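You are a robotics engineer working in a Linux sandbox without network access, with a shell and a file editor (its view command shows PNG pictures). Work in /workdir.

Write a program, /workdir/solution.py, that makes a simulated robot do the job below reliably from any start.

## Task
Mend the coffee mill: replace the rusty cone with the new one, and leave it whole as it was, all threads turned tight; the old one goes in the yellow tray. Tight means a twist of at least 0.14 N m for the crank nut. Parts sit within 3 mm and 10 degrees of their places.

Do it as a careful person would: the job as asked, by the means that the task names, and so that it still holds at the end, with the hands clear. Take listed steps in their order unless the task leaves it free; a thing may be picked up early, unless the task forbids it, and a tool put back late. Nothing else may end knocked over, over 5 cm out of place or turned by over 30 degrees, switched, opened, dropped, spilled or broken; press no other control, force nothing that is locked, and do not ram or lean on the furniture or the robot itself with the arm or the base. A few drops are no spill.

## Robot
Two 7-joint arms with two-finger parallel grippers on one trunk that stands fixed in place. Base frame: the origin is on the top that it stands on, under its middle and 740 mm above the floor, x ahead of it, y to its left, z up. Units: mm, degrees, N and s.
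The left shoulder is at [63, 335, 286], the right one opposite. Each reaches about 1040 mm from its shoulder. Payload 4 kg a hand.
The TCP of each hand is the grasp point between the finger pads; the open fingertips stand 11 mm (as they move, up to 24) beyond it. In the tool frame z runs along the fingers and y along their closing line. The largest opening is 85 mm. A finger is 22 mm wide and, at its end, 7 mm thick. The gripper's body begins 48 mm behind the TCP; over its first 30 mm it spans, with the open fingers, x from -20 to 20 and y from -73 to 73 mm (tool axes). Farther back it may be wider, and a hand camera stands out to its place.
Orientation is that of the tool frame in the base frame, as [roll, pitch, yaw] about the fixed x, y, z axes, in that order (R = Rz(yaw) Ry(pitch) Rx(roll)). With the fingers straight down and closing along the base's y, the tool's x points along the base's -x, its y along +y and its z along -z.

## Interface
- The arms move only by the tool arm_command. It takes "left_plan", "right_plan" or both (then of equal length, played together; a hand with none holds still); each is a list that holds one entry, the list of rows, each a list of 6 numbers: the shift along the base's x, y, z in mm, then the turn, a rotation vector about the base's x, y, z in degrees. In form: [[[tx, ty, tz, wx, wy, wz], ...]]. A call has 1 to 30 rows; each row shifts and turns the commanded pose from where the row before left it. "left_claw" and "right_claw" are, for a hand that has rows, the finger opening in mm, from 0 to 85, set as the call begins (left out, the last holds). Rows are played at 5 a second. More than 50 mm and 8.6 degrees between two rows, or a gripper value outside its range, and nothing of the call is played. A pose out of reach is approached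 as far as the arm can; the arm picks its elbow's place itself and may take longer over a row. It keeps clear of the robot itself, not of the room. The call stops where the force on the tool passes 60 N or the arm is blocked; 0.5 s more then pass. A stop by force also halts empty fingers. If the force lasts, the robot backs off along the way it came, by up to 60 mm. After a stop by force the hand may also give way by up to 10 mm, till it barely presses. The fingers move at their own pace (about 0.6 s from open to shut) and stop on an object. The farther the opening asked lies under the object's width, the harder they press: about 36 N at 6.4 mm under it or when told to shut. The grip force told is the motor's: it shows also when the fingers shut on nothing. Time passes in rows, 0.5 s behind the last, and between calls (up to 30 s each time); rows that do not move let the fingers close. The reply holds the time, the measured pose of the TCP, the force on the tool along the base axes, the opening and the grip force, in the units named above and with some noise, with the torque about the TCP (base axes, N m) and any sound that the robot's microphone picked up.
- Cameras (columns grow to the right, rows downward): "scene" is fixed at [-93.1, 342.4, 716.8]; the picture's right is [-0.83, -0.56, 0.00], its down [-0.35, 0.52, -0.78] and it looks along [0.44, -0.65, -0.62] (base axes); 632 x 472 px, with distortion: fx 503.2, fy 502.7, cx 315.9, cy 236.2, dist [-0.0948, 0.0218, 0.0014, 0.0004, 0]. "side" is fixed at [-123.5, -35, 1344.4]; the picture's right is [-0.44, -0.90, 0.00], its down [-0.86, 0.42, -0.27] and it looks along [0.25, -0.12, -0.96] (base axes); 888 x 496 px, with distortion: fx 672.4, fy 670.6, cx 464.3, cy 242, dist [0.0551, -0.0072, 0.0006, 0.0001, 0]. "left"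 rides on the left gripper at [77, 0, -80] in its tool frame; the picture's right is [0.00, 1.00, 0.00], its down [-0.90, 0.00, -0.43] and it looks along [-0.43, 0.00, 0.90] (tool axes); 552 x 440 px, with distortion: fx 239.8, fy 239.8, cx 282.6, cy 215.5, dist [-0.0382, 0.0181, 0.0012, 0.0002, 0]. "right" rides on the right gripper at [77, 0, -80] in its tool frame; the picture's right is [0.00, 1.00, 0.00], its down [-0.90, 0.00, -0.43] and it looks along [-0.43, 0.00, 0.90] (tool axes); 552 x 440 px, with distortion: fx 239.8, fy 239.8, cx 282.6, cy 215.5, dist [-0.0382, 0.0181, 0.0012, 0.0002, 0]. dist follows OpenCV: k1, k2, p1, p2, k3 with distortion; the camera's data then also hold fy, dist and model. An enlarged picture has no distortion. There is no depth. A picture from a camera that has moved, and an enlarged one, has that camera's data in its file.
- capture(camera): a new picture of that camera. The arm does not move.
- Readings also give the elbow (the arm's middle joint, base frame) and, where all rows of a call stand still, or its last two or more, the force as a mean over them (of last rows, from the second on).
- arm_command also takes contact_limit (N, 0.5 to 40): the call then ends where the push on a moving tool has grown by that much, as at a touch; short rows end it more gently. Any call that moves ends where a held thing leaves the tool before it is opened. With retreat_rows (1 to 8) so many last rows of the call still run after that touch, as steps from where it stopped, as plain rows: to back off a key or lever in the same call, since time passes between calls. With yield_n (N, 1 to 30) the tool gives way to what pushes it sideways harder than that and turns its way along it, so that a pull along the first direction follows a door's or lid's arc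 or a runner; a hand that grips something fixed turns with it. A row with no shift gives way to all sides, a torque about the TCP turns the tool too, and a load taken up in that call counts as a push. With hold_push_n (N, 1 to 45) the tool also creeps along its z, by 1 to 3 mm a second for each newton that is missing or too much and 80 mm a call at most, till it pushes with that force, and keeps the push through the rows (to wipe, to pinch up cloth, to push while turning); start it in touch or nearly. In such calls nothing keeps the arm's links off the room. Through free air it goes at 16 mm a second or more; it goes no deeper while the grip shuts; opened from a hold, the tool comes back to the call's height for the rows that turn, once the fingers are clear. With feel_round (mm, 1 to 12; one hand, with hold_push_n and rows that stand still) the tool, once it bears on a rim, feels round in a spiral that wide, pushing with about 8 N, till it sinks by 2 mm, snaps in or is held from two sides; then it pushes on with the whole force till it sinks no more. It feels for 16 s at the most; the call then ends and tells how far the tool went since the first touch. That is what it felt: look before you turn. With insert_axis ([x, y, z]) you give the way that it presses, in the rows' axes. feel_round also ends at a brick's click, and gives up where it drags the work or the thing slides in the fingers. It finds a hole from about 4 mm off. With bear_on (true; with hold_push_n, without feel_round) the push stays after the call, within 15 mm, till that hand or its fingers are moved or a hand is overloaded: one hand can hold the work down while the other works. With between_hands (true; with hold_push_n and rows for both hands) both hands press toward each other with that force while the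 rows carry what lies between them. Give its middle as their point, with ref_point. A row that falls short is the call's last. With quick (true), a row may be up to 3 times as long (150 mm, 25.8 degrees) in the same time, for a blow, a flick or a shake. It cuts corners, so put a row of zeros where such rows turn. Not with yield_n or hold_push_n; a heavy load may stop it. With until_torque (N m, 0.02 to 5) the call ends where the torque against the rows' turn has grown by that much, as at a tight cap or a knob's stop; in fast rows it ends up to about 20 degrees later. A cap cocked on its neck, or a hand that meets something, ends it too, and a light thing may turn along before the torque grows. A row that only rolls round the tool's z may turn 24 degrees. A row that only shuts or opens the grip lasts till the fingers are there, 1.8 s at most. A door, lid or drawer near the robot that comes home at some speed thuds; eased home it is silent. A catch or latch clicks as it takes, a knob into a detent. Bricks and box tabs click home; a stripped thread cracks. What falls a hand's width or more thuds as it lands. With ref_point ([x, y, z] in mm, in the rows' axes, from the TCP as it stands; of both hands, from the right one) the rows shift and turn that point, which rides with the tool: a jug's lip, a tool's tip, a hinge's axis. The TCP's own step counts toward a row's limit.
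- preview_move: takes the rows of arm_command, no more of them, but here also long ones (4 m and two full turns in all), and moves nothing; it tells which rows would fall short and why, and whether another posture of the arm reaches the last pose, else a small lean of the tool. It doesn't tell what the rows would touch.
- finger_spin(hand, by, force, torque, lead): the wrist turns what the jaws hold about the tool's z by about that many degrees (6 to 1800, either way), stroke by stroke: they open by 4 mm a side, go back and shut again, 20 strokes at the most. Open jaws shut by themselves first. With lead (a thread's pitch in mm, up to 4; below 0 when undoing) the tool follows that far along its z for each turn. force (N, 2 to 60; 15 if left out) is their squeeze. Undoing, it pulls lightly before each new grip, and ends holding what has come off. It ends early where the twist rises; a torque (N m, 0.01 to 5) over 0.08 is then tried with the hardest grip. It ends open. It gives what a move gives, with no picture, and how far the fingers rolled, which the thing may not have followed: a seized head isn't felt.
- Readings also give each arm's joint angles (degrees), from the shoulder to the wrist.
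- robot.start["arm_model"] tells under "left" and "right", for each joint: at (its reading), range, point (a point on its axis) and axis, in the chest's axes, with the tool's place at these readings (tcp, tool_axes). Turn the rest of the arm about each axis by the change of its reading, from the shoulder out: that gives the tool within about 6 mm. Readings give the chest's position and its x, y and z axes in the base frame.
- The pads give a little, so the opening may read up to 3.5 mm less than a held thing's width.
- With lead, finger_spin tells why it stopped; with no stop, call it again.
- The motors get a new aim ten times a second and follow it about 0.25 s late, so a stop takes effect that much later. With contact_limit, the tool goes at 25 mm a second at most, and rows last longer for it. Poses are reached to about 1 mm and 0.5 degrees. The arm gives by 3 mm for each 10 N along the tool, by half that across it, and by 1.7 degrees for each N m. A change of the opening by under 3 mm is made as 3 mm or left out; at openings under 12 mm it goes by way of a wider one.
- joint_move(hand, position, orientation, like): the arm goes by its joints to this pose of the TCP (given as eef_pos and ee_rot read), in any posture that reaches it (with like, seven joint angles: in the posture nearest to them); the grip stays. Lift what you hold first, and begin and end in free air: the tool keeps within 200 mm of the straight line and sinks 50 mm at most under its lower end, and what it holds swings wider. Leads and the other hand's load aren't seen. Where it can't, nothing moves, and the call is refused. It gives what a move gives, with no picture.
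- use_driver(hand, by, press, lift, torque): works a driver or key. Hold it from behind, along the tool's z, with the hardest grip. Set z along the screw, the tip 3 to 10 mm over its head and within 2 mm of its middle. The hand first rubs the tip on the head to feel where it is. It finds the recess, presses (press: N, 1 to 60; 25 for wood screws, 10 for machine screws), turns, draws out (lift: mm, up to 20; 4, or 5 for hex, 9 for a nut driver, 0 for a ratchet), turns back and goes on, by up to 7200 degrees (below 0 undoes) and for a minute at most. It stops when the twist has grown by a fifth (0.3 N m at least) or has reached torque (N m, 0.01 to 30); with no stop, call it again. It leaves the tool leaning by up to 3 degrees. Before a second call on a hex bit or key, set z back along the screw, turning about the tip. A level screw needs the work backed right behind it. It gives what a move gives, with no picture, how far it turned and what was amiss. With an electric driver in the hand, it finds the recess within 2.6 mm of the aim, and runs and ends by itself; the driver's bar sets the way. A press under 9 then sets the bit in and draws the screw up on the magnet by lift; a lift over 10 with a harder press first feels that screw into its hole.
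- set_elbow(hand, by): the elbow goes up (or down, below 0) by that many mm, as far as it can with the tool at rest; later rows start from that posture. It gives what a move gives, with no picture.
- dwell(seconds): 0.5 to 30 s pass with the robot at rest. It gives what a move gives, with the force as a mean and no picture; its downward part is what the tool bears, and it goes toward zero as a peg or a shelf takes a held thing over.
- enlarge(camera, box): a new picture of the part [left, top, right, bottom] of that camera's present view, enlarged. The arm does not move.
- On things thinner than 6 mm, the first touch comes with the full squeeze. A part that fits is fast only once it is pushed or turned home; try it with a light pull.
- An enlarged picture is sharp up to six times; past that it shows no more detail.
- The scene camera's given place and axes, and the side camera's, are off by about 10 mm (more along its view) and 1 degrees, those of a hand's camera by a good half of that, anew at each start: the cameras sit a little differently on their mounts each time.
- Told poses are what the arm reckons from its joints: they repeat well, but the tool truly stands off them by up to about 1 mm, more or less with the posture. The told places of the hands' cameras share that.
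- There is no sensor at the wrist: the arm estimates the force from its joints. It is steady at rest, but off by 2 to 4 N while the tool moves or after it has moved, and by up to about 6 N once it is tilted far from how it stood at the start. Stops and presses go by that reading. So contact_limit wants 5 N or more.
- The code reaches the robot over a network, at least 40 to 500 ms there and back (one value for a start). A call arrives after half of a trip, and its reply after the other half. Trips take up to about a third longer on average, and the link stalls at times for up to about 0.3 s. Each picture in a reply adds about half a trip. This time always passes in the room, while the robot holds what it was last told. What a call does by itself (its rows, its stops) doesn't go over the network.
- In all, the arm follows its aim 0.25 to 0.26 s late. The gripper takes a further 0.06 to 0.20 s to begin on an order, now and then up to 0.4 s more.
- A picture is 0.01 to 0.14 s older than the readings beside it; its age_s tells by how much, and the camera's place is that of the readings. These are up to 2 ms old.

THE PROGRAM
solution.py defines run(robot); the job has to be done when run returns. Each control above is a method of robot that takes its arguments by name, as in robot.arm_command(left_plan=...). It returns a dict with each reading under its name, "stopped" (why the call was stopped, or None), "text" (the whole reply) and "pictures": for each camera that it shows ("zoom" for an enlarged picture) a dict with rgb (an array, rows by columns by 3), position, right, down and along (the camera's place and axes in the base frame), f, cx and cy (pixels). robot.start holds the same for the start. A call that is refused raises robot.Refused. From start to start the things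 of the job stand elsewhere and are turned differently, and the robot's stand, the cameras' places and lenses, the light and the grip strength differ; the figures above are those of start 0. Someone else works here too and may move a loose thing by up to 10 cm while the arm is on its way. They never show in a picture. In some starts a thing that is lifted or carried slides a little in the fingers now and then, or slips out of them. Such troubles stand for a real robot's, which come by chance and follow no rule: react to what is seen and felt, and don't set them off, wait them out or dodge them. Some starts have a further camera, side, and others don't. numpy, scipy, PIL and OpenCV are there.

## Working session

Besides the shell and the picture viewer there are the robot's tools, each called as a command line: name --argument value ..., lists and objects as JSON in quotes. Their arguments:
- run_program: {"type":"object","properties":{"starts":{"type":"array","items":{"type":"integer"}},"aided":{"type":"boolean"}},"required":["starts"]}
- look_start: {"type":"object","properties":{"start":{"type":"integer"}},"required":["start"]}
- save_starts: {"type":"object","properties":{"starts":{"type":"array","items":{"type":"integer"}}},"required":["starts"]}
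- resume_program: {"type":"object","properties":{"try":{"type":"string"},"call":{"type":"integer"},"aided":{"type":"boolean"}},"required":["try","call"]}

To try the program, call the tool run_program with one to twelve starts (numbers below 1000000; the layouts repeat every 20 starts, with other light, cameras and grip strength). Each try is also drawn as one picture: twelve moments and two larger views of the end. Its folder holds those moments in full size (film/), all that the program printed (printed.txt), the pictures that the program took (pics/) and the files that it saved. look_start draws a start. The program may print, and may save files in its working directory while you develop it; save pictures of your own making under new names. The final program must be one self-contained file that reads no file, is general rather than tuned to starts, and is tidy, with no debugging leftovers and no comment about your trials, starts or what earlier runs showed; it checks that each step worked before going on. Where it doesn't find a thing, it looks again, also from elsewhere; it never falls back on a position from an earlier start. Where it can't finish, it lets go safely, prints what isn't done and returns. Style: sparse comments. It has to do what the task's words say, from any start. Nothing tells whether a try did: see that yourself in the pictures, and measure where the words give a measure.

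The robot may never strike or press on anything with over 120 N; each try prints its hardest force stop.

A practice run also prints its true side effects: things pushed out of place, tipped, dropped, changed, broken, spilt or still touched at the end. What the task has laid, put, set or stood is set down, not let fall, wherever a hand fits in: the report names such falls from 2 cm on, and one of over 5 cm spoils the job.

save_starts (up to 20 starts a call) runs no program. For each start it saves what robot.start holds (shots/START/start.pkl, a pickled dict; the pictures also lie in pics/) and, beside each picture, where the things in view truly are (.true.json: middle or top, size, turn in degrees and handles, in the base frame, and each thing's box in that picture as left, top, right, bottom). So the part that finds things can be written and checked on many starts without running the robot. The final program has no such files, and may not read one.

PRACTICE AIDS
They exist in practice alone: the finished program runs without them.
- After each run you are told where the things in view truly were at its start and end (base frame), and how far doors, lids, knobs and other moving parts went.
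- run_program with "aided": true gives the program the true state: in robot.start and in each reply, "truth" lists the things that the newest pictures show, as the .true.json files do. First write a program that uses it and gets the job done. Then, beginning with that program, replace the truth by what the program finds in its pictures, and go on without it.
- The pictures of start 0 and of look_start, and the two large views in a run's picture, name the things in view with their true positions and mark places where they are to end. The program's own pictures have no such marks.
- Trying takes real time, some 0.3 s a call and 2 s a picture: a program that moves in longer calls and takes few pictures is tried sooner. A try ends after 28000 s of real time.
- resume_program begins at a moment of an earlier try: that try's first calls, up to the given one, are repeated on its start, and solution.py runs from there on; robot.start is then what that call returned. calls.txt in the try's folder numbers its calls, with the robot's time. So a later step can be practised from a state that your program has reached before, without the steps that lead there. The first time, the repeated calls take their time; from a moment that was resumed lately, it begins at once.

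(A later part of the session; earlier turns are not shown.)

```bash
cd /workdir; cat src/e_arm.py
```

```text
# ---------------------------------------------------------------- the arms

WRIST, UPPER_ARM, FOREARM = 309.5, 420.8, 314.4


class Hindered(Exception):
    """A step did not go as planned, and may be tried again."""


class Dropped(Hindered):
    """The part has left the fingers."""


class Unfinished(Exception):
    """The job cannot go on."""


def tool(position, yaw, tilt=0.0):
    """Fingers down, the camera towards `yaw`; a positive tilt points the fingers to the camera's side."""
    return frame(position, turn(Z * yaw) @ np.diag([1.0, -1.0, -1.0]) @ turn(Y * tilt))


def backed(T, by):
    return T @ frame((0, 0, -by))


def eased(n):
    return (1 - np.cos(np.arange(1, n + 1) * np.pi / n)) / 2


def straight(A, B, pace=45.0):
    twist = rotvec(B @ inverse(A))
    n = int(np.ceil(1.58 * max(apart(A, B) / pace, np.linalg.norm(twist) / 8.4, 0.1)))
    return [frame(A[:3, 3] + t * (B[:3, 3] - A[:3, 3]), turn(t * twist) @ A[:3, :3]) for t in eased(n)]


def rows_of(poses):
    return [np.r_[B[:3, 3] - A[:3, 3], rotvec(B @ inverse(A))].tolist() for A, B in zip(poses, poses[1:])]


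class Arm:
    def __init__(self, robot, readings, name):
        self.robot, self.readings, self.name = robot, readings, name
        joints = robot.start["arm_model"][name]["point"]
        self.shoulder = np.add(readings["chest position"], (*joints[0][:2], joints[1][2]))
        self.side = np.sign(self.shoulder[1])
        self.lens = robot.start["pictures"][name]
        self.mount, self.white, self.pad_sights = CAMERA, 0.0, []
        self.aim = self.pose
        self.part = self.held = None

    def read(self, what):
        return np.array(self.readings[f"{self.name}_{what}"], float)

    @property
    def pose(self):
        return frame(self.read("eef_pos"), Rotation.from_euler("xyz", self.read("ee_rot"), degrees=True).as_matrix())

    @property
    def opening(self):
        return float(self.read("grip_width"))

    def call(self, control, **arguments):
        reply = getattr(self.robot, control)(**arguments)
        self.readings.update({key: value for key, value in reply.items() if key != "pictures"})
        if "hand" in arguments:
            self.aim = self.pose
        return reply

    # moving

    def play(self, poses, claw=None, **options):
        """Follow the poses, one to a row. Tells why the arm stopped short, if it did."""
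        if claw is not None:
            options[f"{self.name}_claw"] = float(claw)
        for i in range(0, len(poses), 30):
            chunk = poses[i:i + 30]
            reply = self.call("arm_command", **{f"{self.name}_plan": [rows_of([self.aim, *chunk])]}, **options)
            stop = reply["stopped"] or ("out of reach" if "out of reach" in reply["text"] else None)
            self.aim = self.pose if stop or "hold_push_n" in options else chunk[-1]
            if self.part and (self.opening < self.part.width - 6 or "left the tool" in (stop or "")):
                self.part.pose = self.pose @ self.held
                name, self.part = self.part.name, None
                raise Dropped(f"the {name} slipped out of the fingers")
            if stop:
                return stop
        return None

    def follow(self, poses, claw=None, **options):
        stop = self.play(poses, claw, **options)
        if stop:
            raise Hindered(f"the {self.name} arm stopped: {stop}")

    def line(self, goal, pace=45.0, claw=None):
        self.follow(straight(self.aim, goal, pace), claw)

    def settle(self, goal):
        """Go to the goal as exactly as the arm's steps of a millimetre allow."""
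        self.line(goal)
        for _ in range(2):
            error = (goal - self.pose)[:3, 3]
            if np.abs(error).max() > 0.7:
                self.aim = shifted(goal, -error.round())
                self.follow([goal])

    def feel(self, goal, limit, **options):
        """Go slowly towards the goal. Tells whether something was in the way."""
        n = int(apart(self.aim, goal) / 4) + 1
        step = (goal[:3, 3] - self.aim[:3, 3]) / n
        poses = [frame(self.aim[:3, 3] + i * step, goal[:3, :3]) for i in range(1, n + 1)]
        return self.play(poses, contact_limit=limit, **options) is not None

    def grip(self, opening):
        self.play([self.aim], opening)

    def release(self, opening):
        self.part = None
        self.grip(opening)

    def polar(self, T):
        """A pose as the wrist's distance and bearing, the TCP's height, and the tool's lean and roll."""
        wrist = apply(T, (0, 0, -WRIST)) - self.shoulder
        R = turn(-Z * bearing(wrist)) @ T[:3, :3]
        tip = between(-Z, R[:, 2])
        return np.array([np.hypot(*wrist[:2]), bearing(wrist), T[2, 3], *tip[:2], bearing((turn(-tip) @ R)[:, 0])])

    def from_polar(self, out, azimuth, z, tip_x, tip_y, roll):
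        R = turn(Z * azimuth) @ turn((tip_x, tip_y, 0)) @ tool((0, 0, 0), roll)[:3, :3]
        return frame((*(self.shoulder + out * heading(azimuth) + WRIST * R[:, 2])[:2], z), R)

    def swing(self, A, B, bulge=0.0):
        """A way round the arm's own base, on which the wrist keeps clear of the end of its roll."""
        a, b = self.polar(A), self.polar(B)
        if abs(a[5]) > 130 and a[5] * self.read("joint angles")[6] * self.side > 0:
            a[5] -= 360 * np.sign(a[5])
        n = 4 if bulge else 1
        while True:
            poses = [self.from_polar(*(a + t * (b - a) + np.eye(6)[0] * bulge * np.sin(np.pi * t))) for t in eased(n)]
            rows = np.array(rows_of([A, *poses]))
            excess = max(np.linalg.norm(rows[:, :3], axis=1).max() / 48, np.linalg.norm(rows[:, 3:], axis=1).max() / 8.4)
            if excess <= 1:
                return poses
            n = int(n * excess) + 1

    def reaches(self, poses):
        marks = [self.aim, *poses[::-1][::len(poses) // 25 + 1][::-1]]
        return "every row is in reach" in self.robot.preview_move(**{f"{self.name}_plan": [rows_of(marks)]})["text"]

    def raise_elbow(self):
        wrist, elbow = apply(self.pose, (0, 0, -WRIST)) - self.shoulder, self.read("elbow") - self.shoulder
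        if abs(elbow @ heading(bearing(wrist) + 90)) > 120:
            self.call("set_elbow", hand=self.name, by=200)

    def strain(self, poses):
        """How hard each pose is for the arm: 0 in the middle of its range, 1 at its ends."""
        def angle(a, b):
            return np.degrees(np.arccos(np.clip((unit(a) * unit(b)).sum(-1), -1, 1)))

        along = poses[:, :3, 2]
        wrist = poses[:, :3, 3] - WRIST * along - self.shoulder
        out, far = np.linalg.norm(wrist[:, :2], axis=1), np.linalg.norm(wrist, axis=1)
        pitch = np.arctan2(wrist[:, 2], out) - np.arccos(np.clip(
            (far ** 2 + FOREARM ** 2 - UPPER_ARM ** 2) / (2 * far * FOREARM), -1, 1))
        outward = unit(wrist * [1, 1, 0])
        forearm = outward * np.cos(pitch)[:, None] + Z * np.sin(pitch)[:, None]
        hinge, bend = np.cross(forearm, along), angle(forearm, along)
        return np.max([(far - 480) / 235, (440 - far) / 175, (340 - out) / 130, (bend - 70) / 42, (60 - bend) / 45,
                       angle(hinge, np.cross(Z, outward)) / 70, angle(hinge, -poses[:, :3, 1]) / 122], 0)

    def links(self):
        joints = [self.shoulder * [1, 1, 0], self.shoulder, self.read("elbow"), apply(self.pose, (0, 0, -WRIST)),
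                  apply(self.pose, (0, 0, -60))]
        ball = lathe([(38, -45), (60, 0), (38, 45)], n=8)
        return [np.vstack([ball + a, ball + b]) for a, b in zip(joints, joints[1:])]

    # looking

    def enlarge(self, box):
        return self.robot.enlarge(camera=self.name, box=[int(round(b)) for b in box])["pictures"]["zoom"]

    def closeup(self, points, margin):
        """An enlarged picture of these points of the tool's frame, with a margin in mm."""
        local = apply(inverse(self.mount), points)
        depth = np.maximum(local[:, 2:], 20)
        pixels = local[:, :2] / depth * self.lens["f"] + [self.lens["cx"], self.lens["cy"]]
        size = np.array(self.lens["rgb"].shape[1::-1])
        low, high = pixels.min(0).clip(0, size), pixels.max(0).clip(0, size)
        half = np.clip((((high - low) / 2 + margin * self.lens["f"] / depth.mean()) / size).max(), 1 / 11, 0.5) * size
        middle = ((low + high) / 2).clip(half, size - half)
        return self.enlarge([*(middle - half), *(middle + half)])

    def view(self, picture):
        return View(picture, self.pose @ self.mount, [(gripper(round(self.opening)), self.pose)], self.white)

    def see(self, points, margin=8.0):
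        return self.view(self.closeup(apply(inverse(self.pose), points), margin))

    def see_all(self, sharp=False):
        height, width = self.lens["rgb"].shape[:2]
        picture = self.enlarge([0, 0, width, height])
        if sharp:
            corners = grid([0, width / 2], [0, 0.4 * height])
            picture = stitch([self.enlarge([u, v, u + width / 2, v + height / 2]) for u, v in corners], picture)
        return self.view(picture)

    def calibrate(self):
        """Find the camera's place on the hand from the look of the finger pads."""
        self.grip(85)
        shape = pads(self.opening)
        self.mount = CAMERA
        view = View(self.closeup(np.vstack(shape.pieces[0]), 14), CAMERA)
        shifts = grid(span(13, 1.5), span(13, 1.5), span(24, 3))
        self.mount = CAMERA @ frame(shifts[scan(view, shape, np.eye(4), -shifts @ CAMERA[:3, :3].T, 1.2).argmax()])
        sights = [(View(self.closeup(plate, 7), self.mount), shape, (), np.eye(4)) for plate in shape.pieces[0]]
        self.grip(30)
        shape = pads(self.opening)
        sights.append((View(self.closeup(np.vstack(shape.pieces[0]), 7), self.mount), shape, (), np.eye(4)))
        self.grip(85)
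        self.mount = self.mount @ adjust(sights, np.eye(4), (0,) * 6, 2.5, mount_spread=(3, 3, 5, 0.5, 0.5, 0.5))[1]
        self.pad_sights = sights
        return np.mean([agreement([view], shape, np.eye(4))[0] for view, shape, _, _ in sights]) > 0.42
```

```bash
cd /workdir; sed -n 1,330p src/f_job.py
```

```text
# ---------------------------------------------------------------- the job

CARRY, HOVER, SWEEP, TIGHT = 195.0, 70.0, 190.0, 0.14
TILTS = (0, 10, -10, 20, -20, 30, -30, 45, -45)
AREA = ((450, 0), (250, 330), (250, -330), (60, 170), (60, -170), (450, 300), (450, -300))
LIKELY, SURE, INFEASIBLE = 0.34, 0.5, 100.0


def grasp(part, yaw, tilt=0):
    """The tool's pose in the part's frame; the pads' corners stay above the part's foot."""
    corner = 4.2 + 3 * np.cos(np.radians(tilt)) + 6.9 * abs(np.sin(np.radians(tilt)))
    return backed(tool((0, 0, max(part.grip, corner + 1.4)), yaw, tilt), 16)


def raised(T, z):
    return shifted(T, Z * max(z - T[2, 3], 0))


class Job:
    def __init__(self, robot):
        readings = dict(robot.start)
        self.robot, self.room = robot, Room()
        self.arms = [Arm(robot, readings, name) for name in ("left", "right")]
        self.arm = None
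        lit = (-2.5, 1.0)
        self.mill = Thing("mill", joined((MILL, standing()), (SHAFT, standing())), 180,
                          np.vstack([square(47, 47, 50.5), square(35, 35, RIM)]), [lit, (0.3, 1.4), (-0.15, 0.3)])
        self.tray = Thing("tray", TRAY, 180, square(30, 24, TRAY_FLOOR), [lit, (0.04, 0.35), (0.2, 1.1)], TRAY_WALLS)
        skirt = np.vstack([ring(12.3, 8, n=6), ring(6.7, 33, n=4)])
        self.rusty = Part("rusty cone", CONE, 40, skirt, [(-3, 0.2), (0.1, 0.6), (0.0, 0.28)], standing(z=50), 27, 17.5)
        self.new = Part("new cone", CONE, 40, skirt, [lit, (-0.09, 0.09), (-0.09, 0.09)], standing(z=50), 27, 17.5)
        self.bar = Part("bridge bar", BAR, 180, grid((-42, -30, -18, 18, 30, 42), [0], [9]),
                        [(-3, -0.2), (-0.06, 0.14), (-0.08, 0.1)], standing(z=RIM), 8.6, 18)
        self.crank = Part("crank", CRANK, 360, ring(5, 33, KNOB_X, n=6), [lit, (0.08, 0.35), (0.08, 0.36)],
                          standing(z=102, yaw=-90), 9, 18)
        self.nut = Part("crank nut", NUT, 0, ring(9, 13, n=8), [lit, (0.06, 0.42), (0.2, 0.9)],
                        standing(z=NUT_TIGHT), 10.5, 26.5)
        self.things = [self.mill, self.tray, self.rusty, self.new, self.bar, self.crank, self.nut]
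        self.mounted = [self.rusty, self.bar, self.nut]

    # what stands where

    def around(self, *without):
        held = [arm.part for arm in self.arms]
        return [(thing.body, thing.pose) for thing in self.things
                if thing.pose is not None and thing not in without and thing not in held]

    def screens(self, thing, T):
        """What may hide the thing if it stands at T."""
        held = [(arm.part.body, arm.pose @ arm.held) for arm in self.arms if arm.part not in (None, thing)]
        if thing is self.mill:
            return held + [(part.body, T @ part.seat) for part in self.mounted]
        return held + self.around(thing)

    def note(self, thing, T):
        if thing.period == 180 and thing.pose is not None and T[:3, 0] @ thing.pose[:3, 0] < 0:
            T = T @ standing(yaw=180)
        thing.pose = T
        if thing is self.mill:
            for part in self.mounted:
                part.pose = T @ part.seat

    def hidden(self, arm, view):
        """The pixels that the robot itself and its load take up."""
        load = pieces(arm.part.shape, arm.pose @ arm.held) if arm.part else []
        links = [link for other in self.arms for link in other.links()[:2 if other is arm else 4]]
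        links = [link for link in links if apply(inverse(view.pose), link)[:, 2].min() > 30]
        return view.stencil(pieces(*view.screens[0]) + load + links, grow=round(view.f / 80))

    def map_room(self, arm, view):
        hidden = self.hidden(arm, view)
        known = view.stencil([p for item in self.around() for p in pieces(*item)], grow=round(view.f / 35))
        self.room.carve(view, (bare_table(view, hidden) | known) & ~hidden)
        self.room.block(np.zeros(2), 58, 400)
        for other in self.arms:
            self.room.block(other.shoulder, 52, 400)

    # finding things

    def examine(self, arm, thing, T, reach):
        """Fit a thing that rests near T to a close-up. Gives how well it fits, and its pose."""
        view = arm.see(apply(T, thing.shape.bulk), reach + 4)
        screens = self.screens(thing, T)
        blur = max(0.7, thing.shape.radius / 60)
        shifts = grid(span(reach, blur), span(reach, blur), [0])
        spins = [T @ standing(yaw=a) for a in yaws(thing, 5)] if thing.round else [
            frame(T[:3, 3], turn(Z * a) @ T[:3, :3]) for a in span(reach, 2)]
        scores = np.array([scan(view, thing.shape, S, shifts, blur, screens) for S in spins])
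        i, j = np.unravel_index(scores.argmax(), scores.shape)
        T = fit([view], thing.shape, shifted(spins[i], shifts[j]), (2, 2, 0.3, 0, 0, 3), 2, screens)
        return self.quality(view, thing, T), T

    def quality(self, view, thing, T):
        screens = self.screens(thing, T)
        share, length = agreement([view], thing.shape, T, screens)
        return share * min(1.0, length / (2.5 * thing.shape.radius), 0.3 + 2 * colour_share(view, thing, T, screens))

    def pick_out(self, arm, view, thing, centre, reach):
        """Look for the thing in a wide view. Gives how well the best find fits, and its pose."""
        blur = 1.6 if thing.shape.radius < 40 else 3.0
        cells = grid(span(reach, 1.2 * blur), span(reach, 1.2 * blur), [0]) + (*centre[:2], 0)
        cells = cells[view.covers(view.project(cells), -20)]
        rests = [standing(yaw=a) for a in yaws(thing, 20 if thing.round else 5)]
        best = 0.0, None
        for T in spot(view, thing, cells, rests, blur, bare_table(view, self.hidden(arm, view)), count=5):
            best = max(best, self.examine(arm, thing, T, 4), key=lambda found: found[0])
            if best[0] > SURE:
                break
        return best

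    def search(self, thing):
        """Look for a thing from one side after another, first round the place where it was last."""
        print(f"Looking for the {thing.name}.")
        last = [] if thing.pose is None else [thing.pose[:2, 3]] * 3
        before, thing.pose, eyes = thing.pose, None, []
        for place in [*last, *AREA]:
            try:
                arm = self.go_and_see(np.array([*place, 0.0]), 380, eyes)
            except Dropped:
                thing.pose = before
                raise
            except Hindered:
                continue
            view = arm.see_all(sharp=True)
            eyes.append(view.eye)
            quality, T = self.pick_out(arm, view, thing, place, 200)
            if quality > LIKELY + 0.05:
                thing.pose = before
                self.note(thing, T)
                self.map_room(arm, view)
                return
        raise Unfinished(f"the {thing.name} is not to be seen")

    def look_again(self, arm, thing):
        """Check where a thing stands before it is touched, and find it anew if it has been moved."""
        quality, T = self.examine(arm, thing, thing.pose, 6)
        if quality < LIKELY:
            self.search(thing)
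            raise Hindered(f"the {thing.name} was not where it had been")
        self.note(thing, T)

    def check_hold(self, arm):
        """Measure how the part lies in the fingers."""
        part, T = arm.part, arm.pose @ arm.held
        view = arm.see(apply(T, part.shape.bulk), 9)
        pivot = (0, 0, part.grip)
        about = frame(apply(T, pivot), arm.pose[:3, :3])
        shifts = grid(span(8, 0.7), [0], span(8, 0.7))
        starts = [T]
        for pitch in span(24, 6):
            S = nudge(T, np.array([0, 0, 0, 0, pitch, 0]), about)
            moves = shifts @ about[:3, :3].T
            starts.append(shifted(S, moves[scan(view, part.shape, S, moves, 0.7).argmax()]))
        starts = [T] + sorted(starts[1:], key=lambda S: -agreement([view], part.shape, S, slack=0.7)[0])[:3]
        spread = (1.0, 0.3, 0.7, 0.4, 1.5, 0.6)
        fits = [fit([view], part.shape, S, spread, 1.5, axes=about, pivot=pivot) for S in starts]
        shares = [agreement([view], part.shape, S)[0] for S in fits]
        best = int(np.argmax(np.add(shares, [0.04, 0, 0, 0])))
        arm.held = inverse(arm.pose) @ fits[best]
        return shares[best]

    # moving about

    def cost(self, arm, poses, opening, known, backs=(0, 30, HOVER)):
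        """What speaks against each tool pose and the straight way to it."""
        total = np.max([arm.strain(backed(poses, by)) for by in backs], 0)
        total = np.where(total < 1, 10 * total.clip(0) ** 3, INFEASIBLE)
        fine = np.flatnonzero(total < INFEASIBLE)
        for by in backs if len(fine) else ():
            touch, near = self.room.crowding(backed(poses[fine], by), hand_points(opening), known)
            total[fine] += 10 * (touch > 0) + 4 * touch + 0.7 * np.sqrt(near)
        return total + (0 if self.arm in (None, arm) else 8)

    def park(self, arm):
        goal = tool((130, 640 * arm.side, 450), 77 * arm.side)
        if apart(arm.pose, goal) > 40:
            self.route(arm, goal)

    def route(self, arm, goal, claw=None):
        """Up, across at a height that clears everything, and down."""
        arm.aim = start = arm.pose
        points = hand_points(max(round(arm.opening), claw or 0))
        if arm.part:
            points = np.vstack([points, apply(arm.held, arm.part.points)])
        nearby = np.linalg.norm((goal - start)[:2, 3]) < 20 and np.linalg.norm(rotvec(goal @ inverse(start))) < 20
        for bulge, top in grid((0, -50, 50, -100), (0,) * int(nearby) + (CARRY, 250, 330, 400)):
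            A, B = raised(start, top), raised(goal, top)
            across = arm.swing(A, B, bulge)
            touch = self.room.crowding(np.array([A, *across]), points, self.around())[0]
            if touch.max() > max(touch[0], touch[-1]):
                continue
            path = (straight(start, A) if A[2, 3] > start[2, 3] else []) + across
            path += straight(B, goal) if B[2, 3] > goal[2, 3] else []
            if arm.reaches(path):
                arm.follow(path, claw)
                arm.raise_elbow()
                return
        raise Hindered(f"the {arm.name} arm has no clear way")

    def travel(self, arm, goal, claw=None):
        for other in self.arms:
            if other is not arm:
                self.park(other)
        self.route(arm, goal, claw)

    def go_and_see(self, point, distance, eyes):
        """Aim a hand's camera at the point, from a side that differs from the earlier `eyes`."""
        options = []
        for arm in [arm for arm in self.arms if arm.part] or self.arms:
            poses = np.array([tool((0, 0, 0), yaw, tilt) for yaw in range(0, 360, 15) for tilt in (0, 15, 30, 45)])
            poses[:, :3, 3] = point - poses[:, :3, :3] @ apply(CAMERA, Z * distance)
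            cost = self.cost(arm, poses, 85, self.around(), backs=(0,))
            for eye in eyes:
                cost += 12 * np.exp(-(np.linalg.norm((poses @ CAMERA)[:, :3, 3] - eye, axis=1) / 130) ** 2)
            options.append((cost.min(), arm, poses[cost.argmin()]))
        cost, arm, pose = min(options, key=lambda option: option[0])
        if cost >= INFEASIBLE:
            raise Hindered("that place is out of sight")
        self.travel(arm, pose, None if arm.part else 85)
        return arm

    # choosing a grasp and a place

    def free_spots(self, part):
        """Upright poses on bare table near the mill, within easy reach of the working arm, and their costs."""
        known = [p for item in self.around(part) for p in pieces(*item)]
        gaps = self.room.gaps(known + pieces(CRANK, self.mill.pose @ self.crank.seat))
        places = grid(span(420, 20), span(420, 20), [0]) + self.mill.pose[:3, 3] * [1, 1, 0]
        away = np.linalg.norm(places - self.mill.pose[:3, 3], axis=1)
        reach = np.linalg.norm((places - self.arm.shoulder)[:, :2], axis=1)
        keep = (away > 140) & (reach > 290) & (reach < 610) & (gaps[self.room.index(places)] > 30)
        spins = np.array([standing(yaw=a) for a in range(0, 360, 20 if not part.round else 40)])
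        poses = np.repeat(spins[None], keep.sum(), 0)
        poses[..., :3, 3] = places[keep, None]
        poses = poses.reshape(-1, 4, 4)
        outline = part.points[::3] @ poses[:, :3, :3].transpose(0, 2, 1) + poses[:, None, :3, 3]
        gap = gaps[self.room.index(outline)].min(1)
        cost = away / 40 + ((reach - 450) / 110) ** 2 + (130 - places[:, 0]).clip(0) / 10
        cost = np.repeat(cost[keep], len(spins)) + ((62 - gap).clip(0) / 10) ** 2
        order = np.argsort(cost)[:160]
        order = order[gap[order] > 15]
        return poses[order], cost[order]

    def places(self, part, where):
        """The poses in which the part may come to rest there, and their costs."""
        if where == "aside":
            return self.free_spots(part)
        if where == "tray":
            poses = [self.tray.pose @ standing(z=TRAY_FLOOR, yaw=a) for a in range(0, 360, 15)]
            return np.array(poses), np.zeros(len(poses))
        spins = np.arange(0, 360, part.period or 15)
        poses = np.array([self.mill.pose @ part.seat @ standing(yaw=a) for a in spins])
        return poses, (spins > 0) * (0.0 if part.round else 30.0)

    def grasps(self, part):
        """For each arm and tilt, the best ways to take the part where it lies: (cost, arm, grasp)."""
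        holder = next((arm for arm in self.arms if arm.part is part), None)
        if holder:
            return [(0.0, holder, inverse(holder.held))]
        options, known = [], self.around()
        on_mill = part in self.mounted
        for arm in [self.arm] if on_mill else self.arms:
            for tilt in TILTS[:1 if on_mill else None if part.round else 7]:
                ways = np.array([grasp(part, yaw, tilt) for yaw in range(0, 360, 15 if part.round else 180)])
                poses = part.pose @ ways
                cost = self.cost(arm, poses, part.opening, known) + abs(tilt) / 6
                if apart(arm.pose, part.pose) < 130:
                    cost += [min(np.linalg.norm(rotvec(T @ inverse(arm.pose))) / 10, 4) for T in poses]
                options += [(cost[i], arm, ways[i]) for i in np.argsort(cost)[:1 if part.round else 2]]
        return sorted(options, key=lambda option: option[0])

    def plan(self, part, where):
        """Who takes the part how, and where it is put; by way of the table if no one grasp serves both ends."""
        options, known, best = self.grasps(part), self.around(part), (INFEASIBLE,)
        for target in dict.fromkeys((where, "aside")):
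            poses, costs = self.places(part, target)
            extra = 0 if target == where else 25
            for first, arm, way in options:
                if first + extra >= best[0] or not len(poses):
                    break
                if target == "mill" and (arm is not self.arm or way[2, 2] > -np.cos(np.radians(8 if arm.part else 1))):
                    continue
                cost = first + extra + costs + self.cost(arm, poses @ way, part.opening, known * (target != "mill"))
                if cost.min() < best[0]:
                    best = cost.min(), arm, way, target, poses[cost.argmin()]
        if len(best) == 1:
            raise Unfinished(f"no hand can get at the {part.name}")
        return best[1:]

    # taking and putting

    def take(self, part, where):
        arm, way, _, _ = self.plan(part, where)
        self.travel(arm, backed(part.pose @ way, HOVER), part.opening)
        self.look_again(arm, self.mill if part in self.mounted else part)
        taker, way, _, _ = self.plan(part, where)
        goal = part.pose @ way
        if taker is not arm or np.linalg.norm(rotvec(goal @ inverse(arm.pose))) > 25:
            return
        arm.line(backed(goal, HOVER))
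        arm.settle(backed(goal, 28))
        self.look_again(arm, self.mill if part in self.mounted else part)
        goal = frame(apply(part.pose, way[:3, 3]), (goal if part.round else part.pose @ way)[:3, :3])
        arm.line(backed(goal, 28))
        if arm.feel(goal, 10) and apart(arm.pose, goal) > 3:
            arm.line(backed(goal, HOVER))
            raise Hindered(f"the fingers met something on the way to the {part.name}")
        arm.settle(goal)
        arm.grip(0)
        if not -4 < arm.opening - part.width < 2.5:
            arm.release(part.opening + 6)
            arm.line(backed(goal, HOVER))
            raise Hindered(f"the fingers did not close on the {part.name}")
        self.lift(arm, part)

    def lift(self, arm, part):
        held = inverse(arm.pose) @ part.pose
        arm.part, arm.held = part, shifted(held, -Y * apply(held, (0, 0, part.grip))[1])
        if part in self.mounted:
            start = arm.aim
            self.mounted.remove(part)
            if arm.feel(shifted(start, Z * (SHAFT_TOP + 8 - part.pose[2, 3])), 12):
                arm.feel(start, 7)
                arm.release(part.opening)
                self.mounted.append(part)
                arm.line(backed(start, HOVER))
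                raise Hindered(f"the {part.name} sticks on the shaft")
        arm.line(shifted(arm.aim, Z * 25), 25)
```

```bash
cd /workdir; sed -n 331,800p src/f_job.py
```

```text
    def spot_is_free(self, arm, T):
        view = arm.see_all()
        hidden = self.hidden(arm, view)
        points = (apply(T, arm.part.points)[::2, None] + ring(14, 0, n=6)).reshape(-1, 3) * [1, 1, 0]
        points = points[view.pick(~ndimage.binary_dilation(hidden, iterations=8), points)]
        taken = points[~view.pick(bare_table(view, hidden), points)]
        if len(taken) <= 0.1 * len(points) + 2:
            return True
        self.room.block(taken.mean(0), 30, 50)
        return False

    def set_down(self, arm, T, target):
        part = arm.part
        try:
            self.travel(arm, shifted(T @ inverse(arm.held), Z * HOVER))
        except Dropped:
            raise
        except Hindered:
            if target == "aside":
                self.room.block(T[:3, 3], 35, 30)
            raise
        if target == "tray":
            self.look_again(arm, self.tray)
            T = frame(apply(self.tray.pose, Z * TRAY_FLOOR), T[:3, :3])
        elif not self.spot_is_free(arm, T):
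            raise Hindered("the spot is taken")
        arm.line(shifted(T @ inverse(arm.held), Z * 35))
        self.check_hold(arm)
        goal = T @ inverse(arm.held)
        arm.line(shifted(goal, Z * 30))
        arm.feel(shifted(goal, -Z * 4), 6)
        if arm.pose[2, 3] > goal[2, 3] + 4:
            arm.line(shifted(goal, Z * HOVER))
            if target == "aside":
                self.room.block(T[:3, 3], 35, 30)
            raise Hindered(f"something lay under the {part.name}")
        arm.release(part.opening)
        part.pose = T
        arm.line(backed(arm.aim, HOVER))
        self.look_again(arm, part)

    def set_on_mill(self, arm, T, attempt):
        part = arm.part
        seat = inverse(self.mill.pose) @ T
        self.travel(arm, raised(T @ inverse(arm.held), CARRY))
        self.look_again(arm, self.mill)
        T = self.mill.pose @ seat
        above = shifted(T, Z * (SHAFT_TOP + 5 - T[2, 3]) + heading(137 * attempt) * min(0.4 * attempt, 1.2))
        arm.line(shifted(above @ inverse(arm.held), Z * 7))
        self.check_hold(arm)
        arm.settle(above @ inverse(arm.held))
        goal = shifted(arm.aim, Z * (T[2, 3] - above[2, 3] - 3))
        for limit in (7, 11):
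            arm.feel(goal, limit)
            short = (arm.pose @ arm.held)[2, 3] - T[2, 3]
            if short < 1.8:
                break
        else:
            arm.feel(shifted(arm.aim, Z * (above[2, 3] - T[2, 3] - short + 5)), 15)
            raise Hindered(f"the {part.name} stopped {short:.0f} mm short of its seat")
        arm.release(part.opening)
        part.pose = T
        self.mounted.append(part)
        arm.line(backed(arm.aim, HOVER))

    def bring(self, part, where):
        """Get the part onto the mill, into the tray or aside, whatever happens to it on the way."""
        misses = 0
        for _ in range(24):
            try:
                if part.pose is None:
                    self.search(part)
                if not any(arm.part for arm in self.arms):
                    self.take(part, where)
                    continue
                arm, _, target, T = self.plan(part, where)
                if target == "mill":
                    misses += 1
                    self.set_on_mill(arm, T, misses - 1)
                else:
                    self.set_down(arm, T, target)
                if target == where:
                    return
            except Dropped as trouble:
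                print(f"Trouble: {trouble}.")
                self.search(part)
            except Hindered as trouble:
                print(f"Trouble: {trouble}.")
        raise Unfinished(f"the {part.name} could not be put in its place")

    # the nut

    def on_nut(self, roll):
        yaw = bearing(self.mill.pose[:3, 3] - self.arm.shoulder) + roll
        return standing(*self.nut.pose[:3, 3]) @ grasp(self.nut, yaw)

    def set_nut(self, height):
        self.nut.seat = standing(z=height)
        self.nut.pose = self.mill.pose @ self.nut.seat

    def reach_for_nut(self):
        """Check the mill's place, put the open fingers round the nut, and measure how high it stands."""
        arm, nut = self.arm, self.nut
        self.travel(arm, backed(self.on_nut(0), 50), nut.opening)
        self.look_again(arm, self.mill)
        arm.settle(backed(self.on_nut(0), 22))
        view = arm.see(apply(nut.pose, NUT.bulk), 10)
        rises = span(7, 0.3)[:, None] * Z
        T = shifted(nut.pose, rises[scan(view, NUT, nut.pose, rises, 0.5).argmax()])
        T = fit([view], NUT, T, (0.05, 0.3, 2, 0, 0, 0), 1.5, axes=arm.pose)
        if agreement([view], NUT, T)[0] < 0.25:
            raise Hindered("the nut is not on the shaft")
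        self.set_nut(T[2, 3] - self.mill.pose[2, 3])
        if arm.feel(self.on_nut(0), 10):
            raise Hindered("the fingers met something on the way to the nut")
        return nut.seat[2, 3]

    def roll_to(self, roll, rise=0.0, step=23.0, **options):
        arm = self.arm
        angle = roll - arm.polar(arm.aim)[5]
        n = int(abs(angle) / step) + 1
        poses = [frame(arm.aim[:3, 3] + Z * rise * t, turn(Z * angle * t) @ arm.aim[:3, :3]) for t in np.arange(1, n + 1) / n]
        return arm.play(poses, **options)

    def stroke(self, way):
        """Turn the nut by one sweep of the wrist, up (+1) or down (-1), and keep hold of it."""
        arm, rise = self.arm, way * PITCH * SWEEP / 360
        arm.grip(self.nut.opening - 4)
        self.roll_to(-way * SWEEP / 2)
        arm.settle(shifted(self.on_nut(-way * SWEEP / 2), Z * 0.4 * min(way, 0)))
        arm.grip(0)
        if not -4 < arm.opening - self.nut.width < 2.5:
            arm.grip(self.nut.opening)
            raise Hindered("the fingers did not close on the nut")
        stop = self.roll_to(way * SWEEP / 2, rise, 20, **({} if way > 0 else {"until_torque": 0.3}))
        self.set_nut(min(self.nut.seat[2, 3] + rise, NUT_LOOSE))
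        return stop is None

    def run_nut(self, height, way):
        """Run the nut along its thread to just short of that height, watching that it follows."""
        for _ in range(7):
            strokes = int((height - self.reach_for_nut()) * way / PITCH * 360 / SWEEP - 0.8)
            if strokes < 1:
                return
            free = all(self.stroke(way) for _ in range(min(strokes, 6)))
            self.arm.grip(self.nut.opening)
            self.roll_to(0)
            if not free and way < 0:
                self.reach_for_nut()
                return
        raise Unfinished("the nut does not follow its thread")

    def undo_nut(self):
        arm = self.arm
        self.run_nut(NUT_LOOSE - 0.5, 1)
        for _ in range(9):
            self.stroke(1)
            aim, before = arm.aim, arm.pose
            arm.play([shifted(aim, Z * rise) for rise in (1, 2, 3, 4, 4)])
            if arm.pose[2, 3] > before[2, 3] + 2.5:
                self.set_nut(NUT_LOOSE)
                self.nut.pose = shifted(self.nut.pose, (arm.pose - before)[:3, 3])
                self.lift(arm, self.nut)
                return
            arm.line(aim)
        arm.grip(self.nut.opening)
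        raise Unfinished("the nut does not come off")

    def twist(self):
        """Turn the nut on in small steps until the wrist feels a firm twist, and give that twist."""
        arm = self.arm
        arm.line(self.on_nut(30))
        arm.grip(0)
        arm.play([arm.aim] * 3)
        felt = 0.0
        idle = arm.read("moment")[2]
        for _ in range(24):
            arm.play([frame(arm.aim[:3, 3], turn(-Z) @ arm.aim[:3, :3])] * 4)
            felt = arm.read("moment")[2] - idle
            if felt > 2 * TIGHT:
                break
        arm.grip(self.nut.opening)
        return felt

    def tighten_nut(self):
        arm = self.arm
        self.run_nut(NUT_TIGHT + 0.3, -1)
        for _ in range(4):
            arm.call("finger_spin", hand=arm.name, by=720, lead=PITCH, force=30, torque=TIGHT + 0.06)
            arm.grip(self.nut.opening)
            height = self.reach_for_nut()
            twist = self.twist()
            print(f"The nut stands at {height:.1f} mm and bears {twist:.2f} N m.")
            if twist > TIGHT + 0.05 and height < NUT_TIGHT + 1.5:
                return
        raise Unfinished("the nut does not go tight")

    def persist(self, step):
        for _ in range(5):
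            try:
                return step()
            except Dropped as trouble:
                print(f"Trouble: {trouble}.")
                return self.search(self.nut)
            except Hindered as trouble:
                print(f"Trouble: {trouble}.")
        raise Unfinished("too much went wrong")

    # the whole

    def survey(self):
        for arm in sorted(self.arms, key=lambda arm: arm.side * arm.pose[1, 3]):
            for rise in (100, 50, 20):
                path = straight(arm.aim, raised(arm.aim, min(arm.aim[2, 3] + rise, 420)))
                if arm.reaches(path):
                    arm.follow(path)
                    break
            arm.follow(arm.swing(arm.aim, tool((330, 170 * arm.side, 450), 0, 8)))
            arm.raise_elbow()
        views = {}
        for arm in self.arms:
            if not (arm.calibrate() or arm.calibrate()):
                raise Unfinished(f"the {arm.name} camera does not show the fingers as it should")
            arm.white = table_colour(arm.see_all())
            views[arm] = arm.see_all(sharp=True)
        for thing in (self.mill, self.tray, self.new):
            best = 0.0, None
            for arm, view in views.items():
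                if best[0] < SURE:
                    best = max(best, self.pick_out(arm, view, thing, (300, 0), 560), key=lambda found: found[0])
            if best[0] > LIKELY:
                self.note(thing, best[1])
        if self.mill.pose is not None:
            self.find_crank(views.values())
        for arm, view in views.items():
            self.map_room(arm, view)
        for thing in (self.mill, self.tray, self.new):
            if thing.pose is None:
                self.search(thing)
        self.arm = min(self.arms, key=lambda arm: abs(np.linalg.norm((self.mill.pose[:3, 3] - arm.shoulder)[:2]) - 470))

    def find_crank(self, views):
        """See which way the crank points, and turn the mill's frame so that this is its -y."""
        seats = [standing(z=102, yaw=a) for a in range(0, 360, 3)]
        screens = self.around(self.crank, self.mill)
        scores = [sum(scan(view, CRANK, self.mill.pose @ seat, np.zeros((1, 3)), 1.5, screens)[0]
                      + 0.2 * colour_share(view, self.crank, self.mill.pose @ seat) for view in views) for seat in seats]
        T = fit(views, CRANK, self.mill.pose @ seats[np.argmax(scores)], (0, 0, 0, 0, 0, 3), 3, screens)
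        if T[:3, 0] @ self.mill.pose[:3, 1] > 0:
            self.mill.pose = self.mill.pose @ standing(yaw=180)
        self.crank.seat = inverse(self.mill.pose) @ T
        self.mounted = [self.rusty, self.bar, self.crank, self.nut]
        self.note(self.mill, self.mill.pose)

    def study_mill(self):
        """Look at the whole mill from three sides, which also tells the camera's place more exactly."""
        arm, views = self.arm, []
        for roll in (-70, 70, 0):
            self.travel(arm, backed(self.on_nut(roll), 95), 85)
            self.look_again(arm, self.mill)
            if views and apart(first, self.mill.pose) > 5:
                raise Hindered("the mill has been moved")
            first = self.mill.pose
            views.append(arm.see(apply(self.mill.pose, ring(92, 60)), 5))
        self.find_crank(views)
        whole = joined((self.mill.shape, standing()), *[(part.shape, part.seat) for part in self.mounted[1:]])
        T, change = adjust([(view, whole, (), None) for view in views] + arm.pad_sights, self.mill.pose,
                           (2, 2, 0.5, 0, 0, 2), 2, mount_spread=(1, 1, 1, 0.3, 0.3, 0.3))
        arm.mount = arm.mount @ change
        self.note(self.mill, T)
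        self.find_crank(views)

    def steps(self):
        return [("look over the table", self.survey),
                ("study the mill", lambda: self.persist(self.study_mill)),
                ("undo the nut", lambda: self.persist(self.undo_nut)),
                ("lay the nut aside", lambda: self.bring(self.nut, "aside")),
                ("take off the crank", lambda: self.bring(self.crank, "aside")),
                ("take off the bridge bar", lambda: self.bring(self.bar, "aside")),
                ("put the rusty cone in the tray", lambda: self.bring(self.rusty, "tray")),
                ("fit the new cone", lambda: self.bring(self.new, "mill")),
                ("fit the bridge bar", lambda: self.bring(self.bar, "mill")),
                ("fit the crank", lambda: self.bring(self.crank, "mill")),
                ("put the nut on", lambda: self.bring(self.nut, "mill")),
                ("tighten the nut", lambda: self.persist(self.tighten_nut))]

    def withdraw(self):
        for arm in self.arms:
            if not arm.part:
                arm.play(straight(arm.aim, raised(arm.aim, 240)))


def run(robot):
    job = Job(robot)
    steps = job.steps()
    try:
        while steps:
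            steps[0][1]()
            print(f"Done: {steps.pop(0)[0]}.")
    except (Unfinished, Hindered, robot.Refused) as trouble:
        print(f"Stopping, as {trouble}. Not done: {', '.join(name for name, _ in steps)}.")
    job.withdraw()
```

```bash
cd /workdir; cat hook.py; cat rv.py; cat dev.py; cat pk.py; cat lib0.py; ls runs; du -sh runs; df -h /workdir | tail -1; nproc; free -g
```

```text
# ---- dev hooks
import pickle as _pk, time as _tm, traceback as _tb
_REC=[]; _TR={}; _J=[None]; _LOG=open('trace.txt','w'); _N=[0]; _print=print
_NAMES={'mill':'coffee mill','tray':'scrap','crank':'mill crank'}
def _t(): return _J[0].arms[0].readings['time'] if _J[0] else 0
def _log(*a): _print(f'#{_N[0]} t={_t():.0f}',*a,file=_LOG,flush=True)
def print(*a): _print(f'#{_N[0]} t={_t():.0f}',*a); _log('>>',*a)
def _ps(T): return 'None' if T is None else f"({T[0,3]:.1f},{T[1,3]:.1f},{T[2,3]:.1f} y{bearing(T[:,0]):.1f} l{lean(T):.1f})"
def _tru(th):
    t=_TR.get(_NAMES.get(th.name,th.name)); return '' if not t else f"TRUE {t.get('centre',t.get('top'))} y{t['yaw']} t{t.get('tilt')}"
class _R:
    def __init__(s,r): s.r=r; s.start=r.start; s.Refused=r.Refused
    def __getattr__(s,n):
        def f(**k):
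            r=getattr(s.r,n)(**k); _N[0]+=1
            for t in r.get('truth') or []: _TR[t['name']]=t
            ex=[l for l in r['text'].split('\n') if not l.startswith(('left_','right_','time','chest','right joints','left joints'))]
            if n=='preview_move':
                if 'every row is in reach' not in r['text']: _log('  preview',r['text'][:300])
            elif n!='enlarge':
                h=k.get('hand') or ('left' if 'left_plan' in k else 'right')
                _log('  ',n,h,{a:(len(b[0]) if 'plan' in a else b) for a,b in k.items() if a!='hand'},r[h+'_eef_pos'],r[h+'_ee_rot'],'F',r[h+'_wrist_force'],'M',r[h+'_moment'][2],'w',r[h+'_grip_width'],'el',r[h+'_elbow'],'q7',r[h+'_joint angles'][6],r['stopped'] or '',[l[:200] for l in ex if 'heard' in l or 'reach' in l or n=='finger_spin'])
            return r
        return f
def _keep(tag,view,items):
    _REC.append(dict(tag=f'{_N[0]} {tag}',jpg=cv2.imencode('.png',view.rgb)[1],f=view.f,cx=view.centre[0],cy=view.centre[1],pose=view.pose,white=view.white,tool=view.screens[0][1] if view.screens else None,w=_W[0],items=items,
        world={t.name:t.pose for t in _J[0].things},truth=dict(_TR),mounted=[p.name for p in _J[0].mounted]))
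_V=[None]; _W=[0]
def _wrap(cls,name,after):
    old=getattr(cls,name)
    def f(self,*a,**k):
        pre=a[0].held if name=='check_hold' else None
        r=old(self,*a,**k); after(self,r,pre,*a,**k); return r
    setattr(cls,name,f)
def _view(s,r,_,p): _V[0]=r; _W[0]=s.opening
_wrap(Arm,'view',_view)
_wrap(Arm,'see_all',lambda s,r,_,**k:_keep('all',r,[]))
def _ex(s,r,_,arm,th,T,*a,**k):
    _log('examine',th.name,f'q={r[0]:.2f}',f'col={colour_share(_V[0],th,r[1],s.screens(th,r[1])):.2f}',_ps(r[1]),'from',_ps(T),_tru(th)); _keep(f'{th.name} {r[0]:.2f}',_V[0],[(th.name,r[1])])
_wrap(Job,'examine',_ex)
def _ch(s,r,pre,arm):
    d=arm.held@inverse(pre); g=(0,0,arm.part.grip)
    _log('hold',arm.part.name,f'q={r:.2f} shift',(apply(arm.held,g)-apply(pre,g)).round(2),'turn',rotvec(d).round(1),_ps(arm.pose@arm.held),_tru(arm.part)); _keep(f'hold {r:.2f}',_V[0],[(arm.part.name,arm.pose@arm.held)])
_wrap(Job,'check_hold',_ch)
_wrap(Job,'plan',lambda s,r,_,p,w:_log('plan',p.name,w,r[0].name,'tilt',round(180-lean(r[1])),r[2],_ps(r[3])))
def _nut(s,r,_): _log('nut',round(r,2),_tru(s.nut)); _keep(f'nut {r:.2f}',_V[0],[('crank nut',s.nut.pose)])
_wrap(Job,'reach_for_nut',_nut)
def _cal(s,r,_): D=inverse(CAMERA)@s.mount; _log('cal',s.name,r,D[:3,3].round(2),rotvec(D).round(2),[round(agreement([v],sh,np.eye(4))[0],2) for v,sh,_,_ in s.pad_sights])
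_wrap(Arm,'calibrate',_cal)
_wrap(Job,'study_mill',lambda s,r,_:(_cal(s.arm,0,0),_log('mill',_ps(s.mill.pose),'crank',_ps(s.crank.seat))))
_wrap(Job,'__init__',lambda s,r,_,robot:_J.__setitem__(0,s))
_run=run
def run(robot):
    t0=_tm.time(); c0=_tm.process_time()
    try: _run(_R(robot))
    except Exception: _print(_tb.format_exc()[-1500:])
    finally:
        _pk.dump(dict(rec=_REC,height=_J[0].room.height),open('rec.pkl','wb')); _print('real',round(_tm.time()-t0),'cpu',round(_tm.process_time()-c0))
"""rv.py RUN [cols scale idx...]: list or draw the recorded views"""
import sys
from dev import *
SH={'mill':joined((MILL,standing()),(SHAFT,standing())),'tray':TRAY,'rusty cone':CONE,'new cone':CONE,'bridge bar':BAR,'crank':CRANK,'crank nut':NUT}
def recs(r): return pickle.load(open(glob.glob(f'/workdir/runs/{r}*/rec.pkl')[0],'rb'))['rec']
def mkview(e):
    return View(dict(rgb=cv2.imdecode(e['jpg'],1),f=e['f'],cx=e['cx'],cy=e['cy']),e['pose'],[(gripper(round(e['w'])),e['tool'])] if e['tool'] is not None else [],e['white'])
if __name__=='__main__':
    R=recs(sys.argv[1])
    if len(sys.argv)==2: print(' | '.join(f"{i}:{e['tag']}" for i,e in enumerate(R)))
    else:
        ims=[]
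        for i in sys.argv[4:]:
            e=R[int(i.rstrip('p'))]; v=mkview(e)
            im=v.rgb if i.endswith('p') else draw(v,[(SH[n],T) for n,T in e['items']])
            ims.append(lab(cv2.resize(im,(552,440),interpolation=cv2.INTER_AREA),f"{i} {e['tag']}"))
        sheet(ims,'view/a.png',int(sys.argv[2]),float(sys.argv[3]))
import pickle, numpy as np, cv2, json, glob, sys, time, os
for f in sorted(glob.glob('/workdir/src/*.py')): exec(compile(open(f).read(),f,'exec'))
from pk import sheet, lab
def toolpose(p):
    s=p['state'];h=p['hand']; return frame(s[h+'_eef_pos'],Rotation.from_euler('xyz',s[h+'_ee_rot'],degrees=True).as_matrix())
def told(p):
    U,_,V=np.linalg.svd(np.c_[p['right'],p['down'],p['along']]); return frame(p['position'],U@V)
def load(r): return pickle.load(open(glob.glob(f'/workdir/runs/{r}*/pics.pkl')[0],'rb'))
def draw(view,items,up=1,screens=()):
    im=cv2.resize(view.rgb,None,fx=up,fy=up,interpolation=cv2.INTER_CUBIC) if up!=1 else view.rgb.copy()
    for k,(shape,T) in enumerate(items):
        _,px,_=view.edges(shape,T,[i for j,i in enumerate(items) if j!=k]+list(screens),spacing=4/up)
        for u in px: im[int(round((u[1]+.5)*up-.5)),int(round((u[0]+.5)*up-.5))]=[(0,255,0),(0,255,255),(255,0,255),(255,255,0),(80,80,255)][k%5]
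    return im
import pickle,sys,cv2,numpy as np
def sheet(ims,out,cols,s=1.0):
    ims=[cv2.resize(i,None,fx=s,fy=s,interpolation=cv2.INTER_AREA) if s!=1 else i for i in ims]
    H=max(i.shape[0] for i in ims); W=max(i.shape[1] for i in ims); o=[]
    for i in ims:
        c=np.zeros((H,W,3),np.uint8); c[:i.shape[0],:i.shape[1]]=i; o.append(c)
    while len(o)%cols: o.append(np.zeros_like(o[0]))
    cv2.imwrite(out,np.vstack([np.hstack(o[r:r+cols]) for r in range(0,len(o),cols)])[...,::-1])
def lab(im,t):
    im=np.ascontiguousarray(im).copy(); cv2.putText(im,t,(4,18),0,0.6,(255,255,0),2); return im
if __name__=='__main__':
    P=pickle.load(open(sys.argv[1]+'/pics.pkl','rb'))
    if len(sys.argv)==2: print([(i,p['tag']) for i,p in enumerate(P)])
    else: sheet([lab(P[int(i)]['rgb'],f"{i} {P[int(i)]['tag']}") for i in sys.argv[4:]],'view/a.png',int(sys.argv[2]),float(sys.argv[3]))
import numpy as np, time, os, json, pickle
from scipy.spatial.transform import Rotation as Rot
def Rof(rpy): return Rot.from_euler('xyz',rpy,degrees=True).as_matrix()
def Rz(a): return Rot.from_euler('z',a,degrees=True).as_matrix()
def wrap(a): return (a+180)%360-180
def down(yaw,tilt=0):
    return Rz(yaw)@np.diag([1.,-1,-1])@Rot.from_euler('y',tilt,degrees=True).as_matrix()
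CAM=np.array([77.,0,-80]); ALONG=np.array([-0.43,0,0.903])
SH={'left':np.array([60.,330]),'right':np.array([60.,-330])}
def az(h,p): d=np.array(p[:2])-SH[h]; return np.degrees(np.arctan2(d[1],d[0]))
class X:
    def __init__(s,robot):
        s.r=robot; s.last=dict(robot.start); s.n=0; s.log=[]; s.cmd={h:s.pose(h) for h in SH}; s.pics=[]
    def call(s,name,**k):
        r=getattr(s.r,name)(**k); s.n+=1
        s.last.update({a:b for a,b in r.items() if a!='pictures'})
        s.log.append((name,k,{a:b for a,b in r.items() if a!='pictures'},{c:{a:b for a,b in p.items() if a!='rgb'} for c,p in (r.get('pictures') or {}).items()}))
        if 'hand' in k: s.cmd[k['hand']]=s.pose(k['hand'])
        return r
    def keep(s,tag,h,r):
        for c,p in r['pictures'].items():
            s.pics.append(dict(p,tag=tag,hand=h,n=s.n,state={a:b for a,b in s.last.items() if a not in('pictures','text','arm_model')}))
    def save(s): pickle.dump(s.log,open('log.pkl','wb')); pickle.dump(s.pics,open('pics.pkl','wb'))
    def pose(s,h): return np.array(s.last[h+'_eef_pos'],float),Rof(s.last[h+'_ee_rot'])
    def st(s,h):
        L=s.last; return f"#{s.n} t={L['time']} p={L[h+'_eef_pos']} r={L[h+'_ee_rot']} F={L[h+'_wrist_force']} M={L[h+'_moment']} w={L[h+'_grip_width']} g={L[h+'_gripper_force']} {(L.get('stopped') or '')[:70]}"
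    def extra(s):
        return [l for l in s.last['text'].split('\n') if not l.startswith(('left_','right_','time','chest','right joints','left joints'))]
    def rows(s,h,rows,claw=None,**k):
        while rows:
            a={h+'_plan':[[list(map(float,r)) for r in rows[:30]]]}
            if claw is not None: a[h+'_claw']=claw
            r=s.call('arm_command',**a,**k)
            p,R=s.cmd[h]
            for q in rows[:30]: p=p+q[:3]; R=Rot.from_rotvec(q[3:],degrees=True).as_matrix()@R
            s.cmd[h]=(p,R); rows=rows[30:]
            if 'out of reach' in r['text']: print(s.extra()); raise RuntimeError('reach')
            if r['stopped'] or 'hold_push_n' in k: s.cmd[h]=s.pose(h)
            if r['stopped']: break
        return r
    def yaw(s,h):
        p,R=s.cmd[h]; y=np.degrees(np.arctan2(R[1,0],R[0,0])); a=az(h,p); rel=wrap(y-a)
        q=s.last[h+'_joint angles'][6]*(1 if h=='right' else -1)
        if abs(rel)>120 and rel*q<0: rel-=360*np.sign(rel)
        return a+rel
    def go(s,h,p=None,yaw=None,tilt=0,claw=None,step=40,still=0,**k):
        p0,R0=s.cmd[h]; p=p0 if p is None else np.array(p,float); y0=s.yaw(h)
        y1=y0 if yaw is None else az(h,p)+wrap(yaw-az(h,p))
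        w=Rot.from_matrix(down(y0,tilt)@R0.T).as_rotvec(degrees=True)
        n=int(max(1,np.ceil(np.linalg.norm(p-p0)/step),np.ceil((abs(y1-y0)+np.linalg.norm(w))/8.3)))
        rows=[]; R=R0
        for i in range(1,n+1):
            Q=Rz((y1-y0)*i/n)@Rot.from_rotvec(w*i/n,degrees=True).as_matrix()@R0
            rows.append(np.r_[(p-p0)/n,Rot.from_matrix(Q@R.T).as_rotvec(degrees=True)]); R=Q
        return s.rows(h,rows+[np.zeros(6)]*still,claw,**k)
    def grip(s,h,w,n=1): return s.rows(h,[np.zeros(6)]*n,w)
    def view(s,h,P,yaw,dist,tilt=0):
        R=down(yaw,tilt); return s.go(h,np.array(P)-R@(CAM+ALONG*dist),yaw,tilt,still=1)
    def zoom(s,h,P,half,tag=''):
        p,R=s.pose(h); q=R.T@(np.array(P)-p)-CAM
        z=q@ALONG; u=282.6+239.8*q[1]/z; v=215.5+239.8*(q@[-0.903,0,-0.43])/z; a=239.8*half/z
        b=[max(0,u-a*1.25),max(0,v-a),min(552,u+a*1.25),min(440,v+a)]
        r=s.call('enlarge',camera=h,box=[int(round(x)) for x in b]); s.keep(tag,h,r); return r
    def cap(s,h,tag=''): s.keep(tag,h,s.call('capture',camera=h))
    def T(s,name):
        for t in s.last['truth']:
            if t['name']==name: return t
def tr(x,names):
    return [(t['name'],t['centre'],t['yaw'],t['tilt']) for t in x.last['truth'] if t['name'] in names]
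def unit(a): return np.array([np.cos(np.radians(a)),np.sin(np.radians(a)),0])
002_start0
003_start5
004_start5
005_start5
006_start5
007_start5
008_start5
009_start5
010_start5
011_start5
012_start20
012_start22
012_start24
012_start27
012_start29
012_start34
013_start0
013_start5
013_start7
014_start7
015_start0
015_start1
015_start10
015_start11
015_start12
015_start2
015_start3
015_start4
015_start5
015_start6
015_start8
015_start9
1.2G	runs
/dev/vda        252G  2.6G   79G   4% /
2
               total        used        free      shared  buff/cache   available
Mem:               3           0           3           0           0           3
Swap:              0           0           0
```

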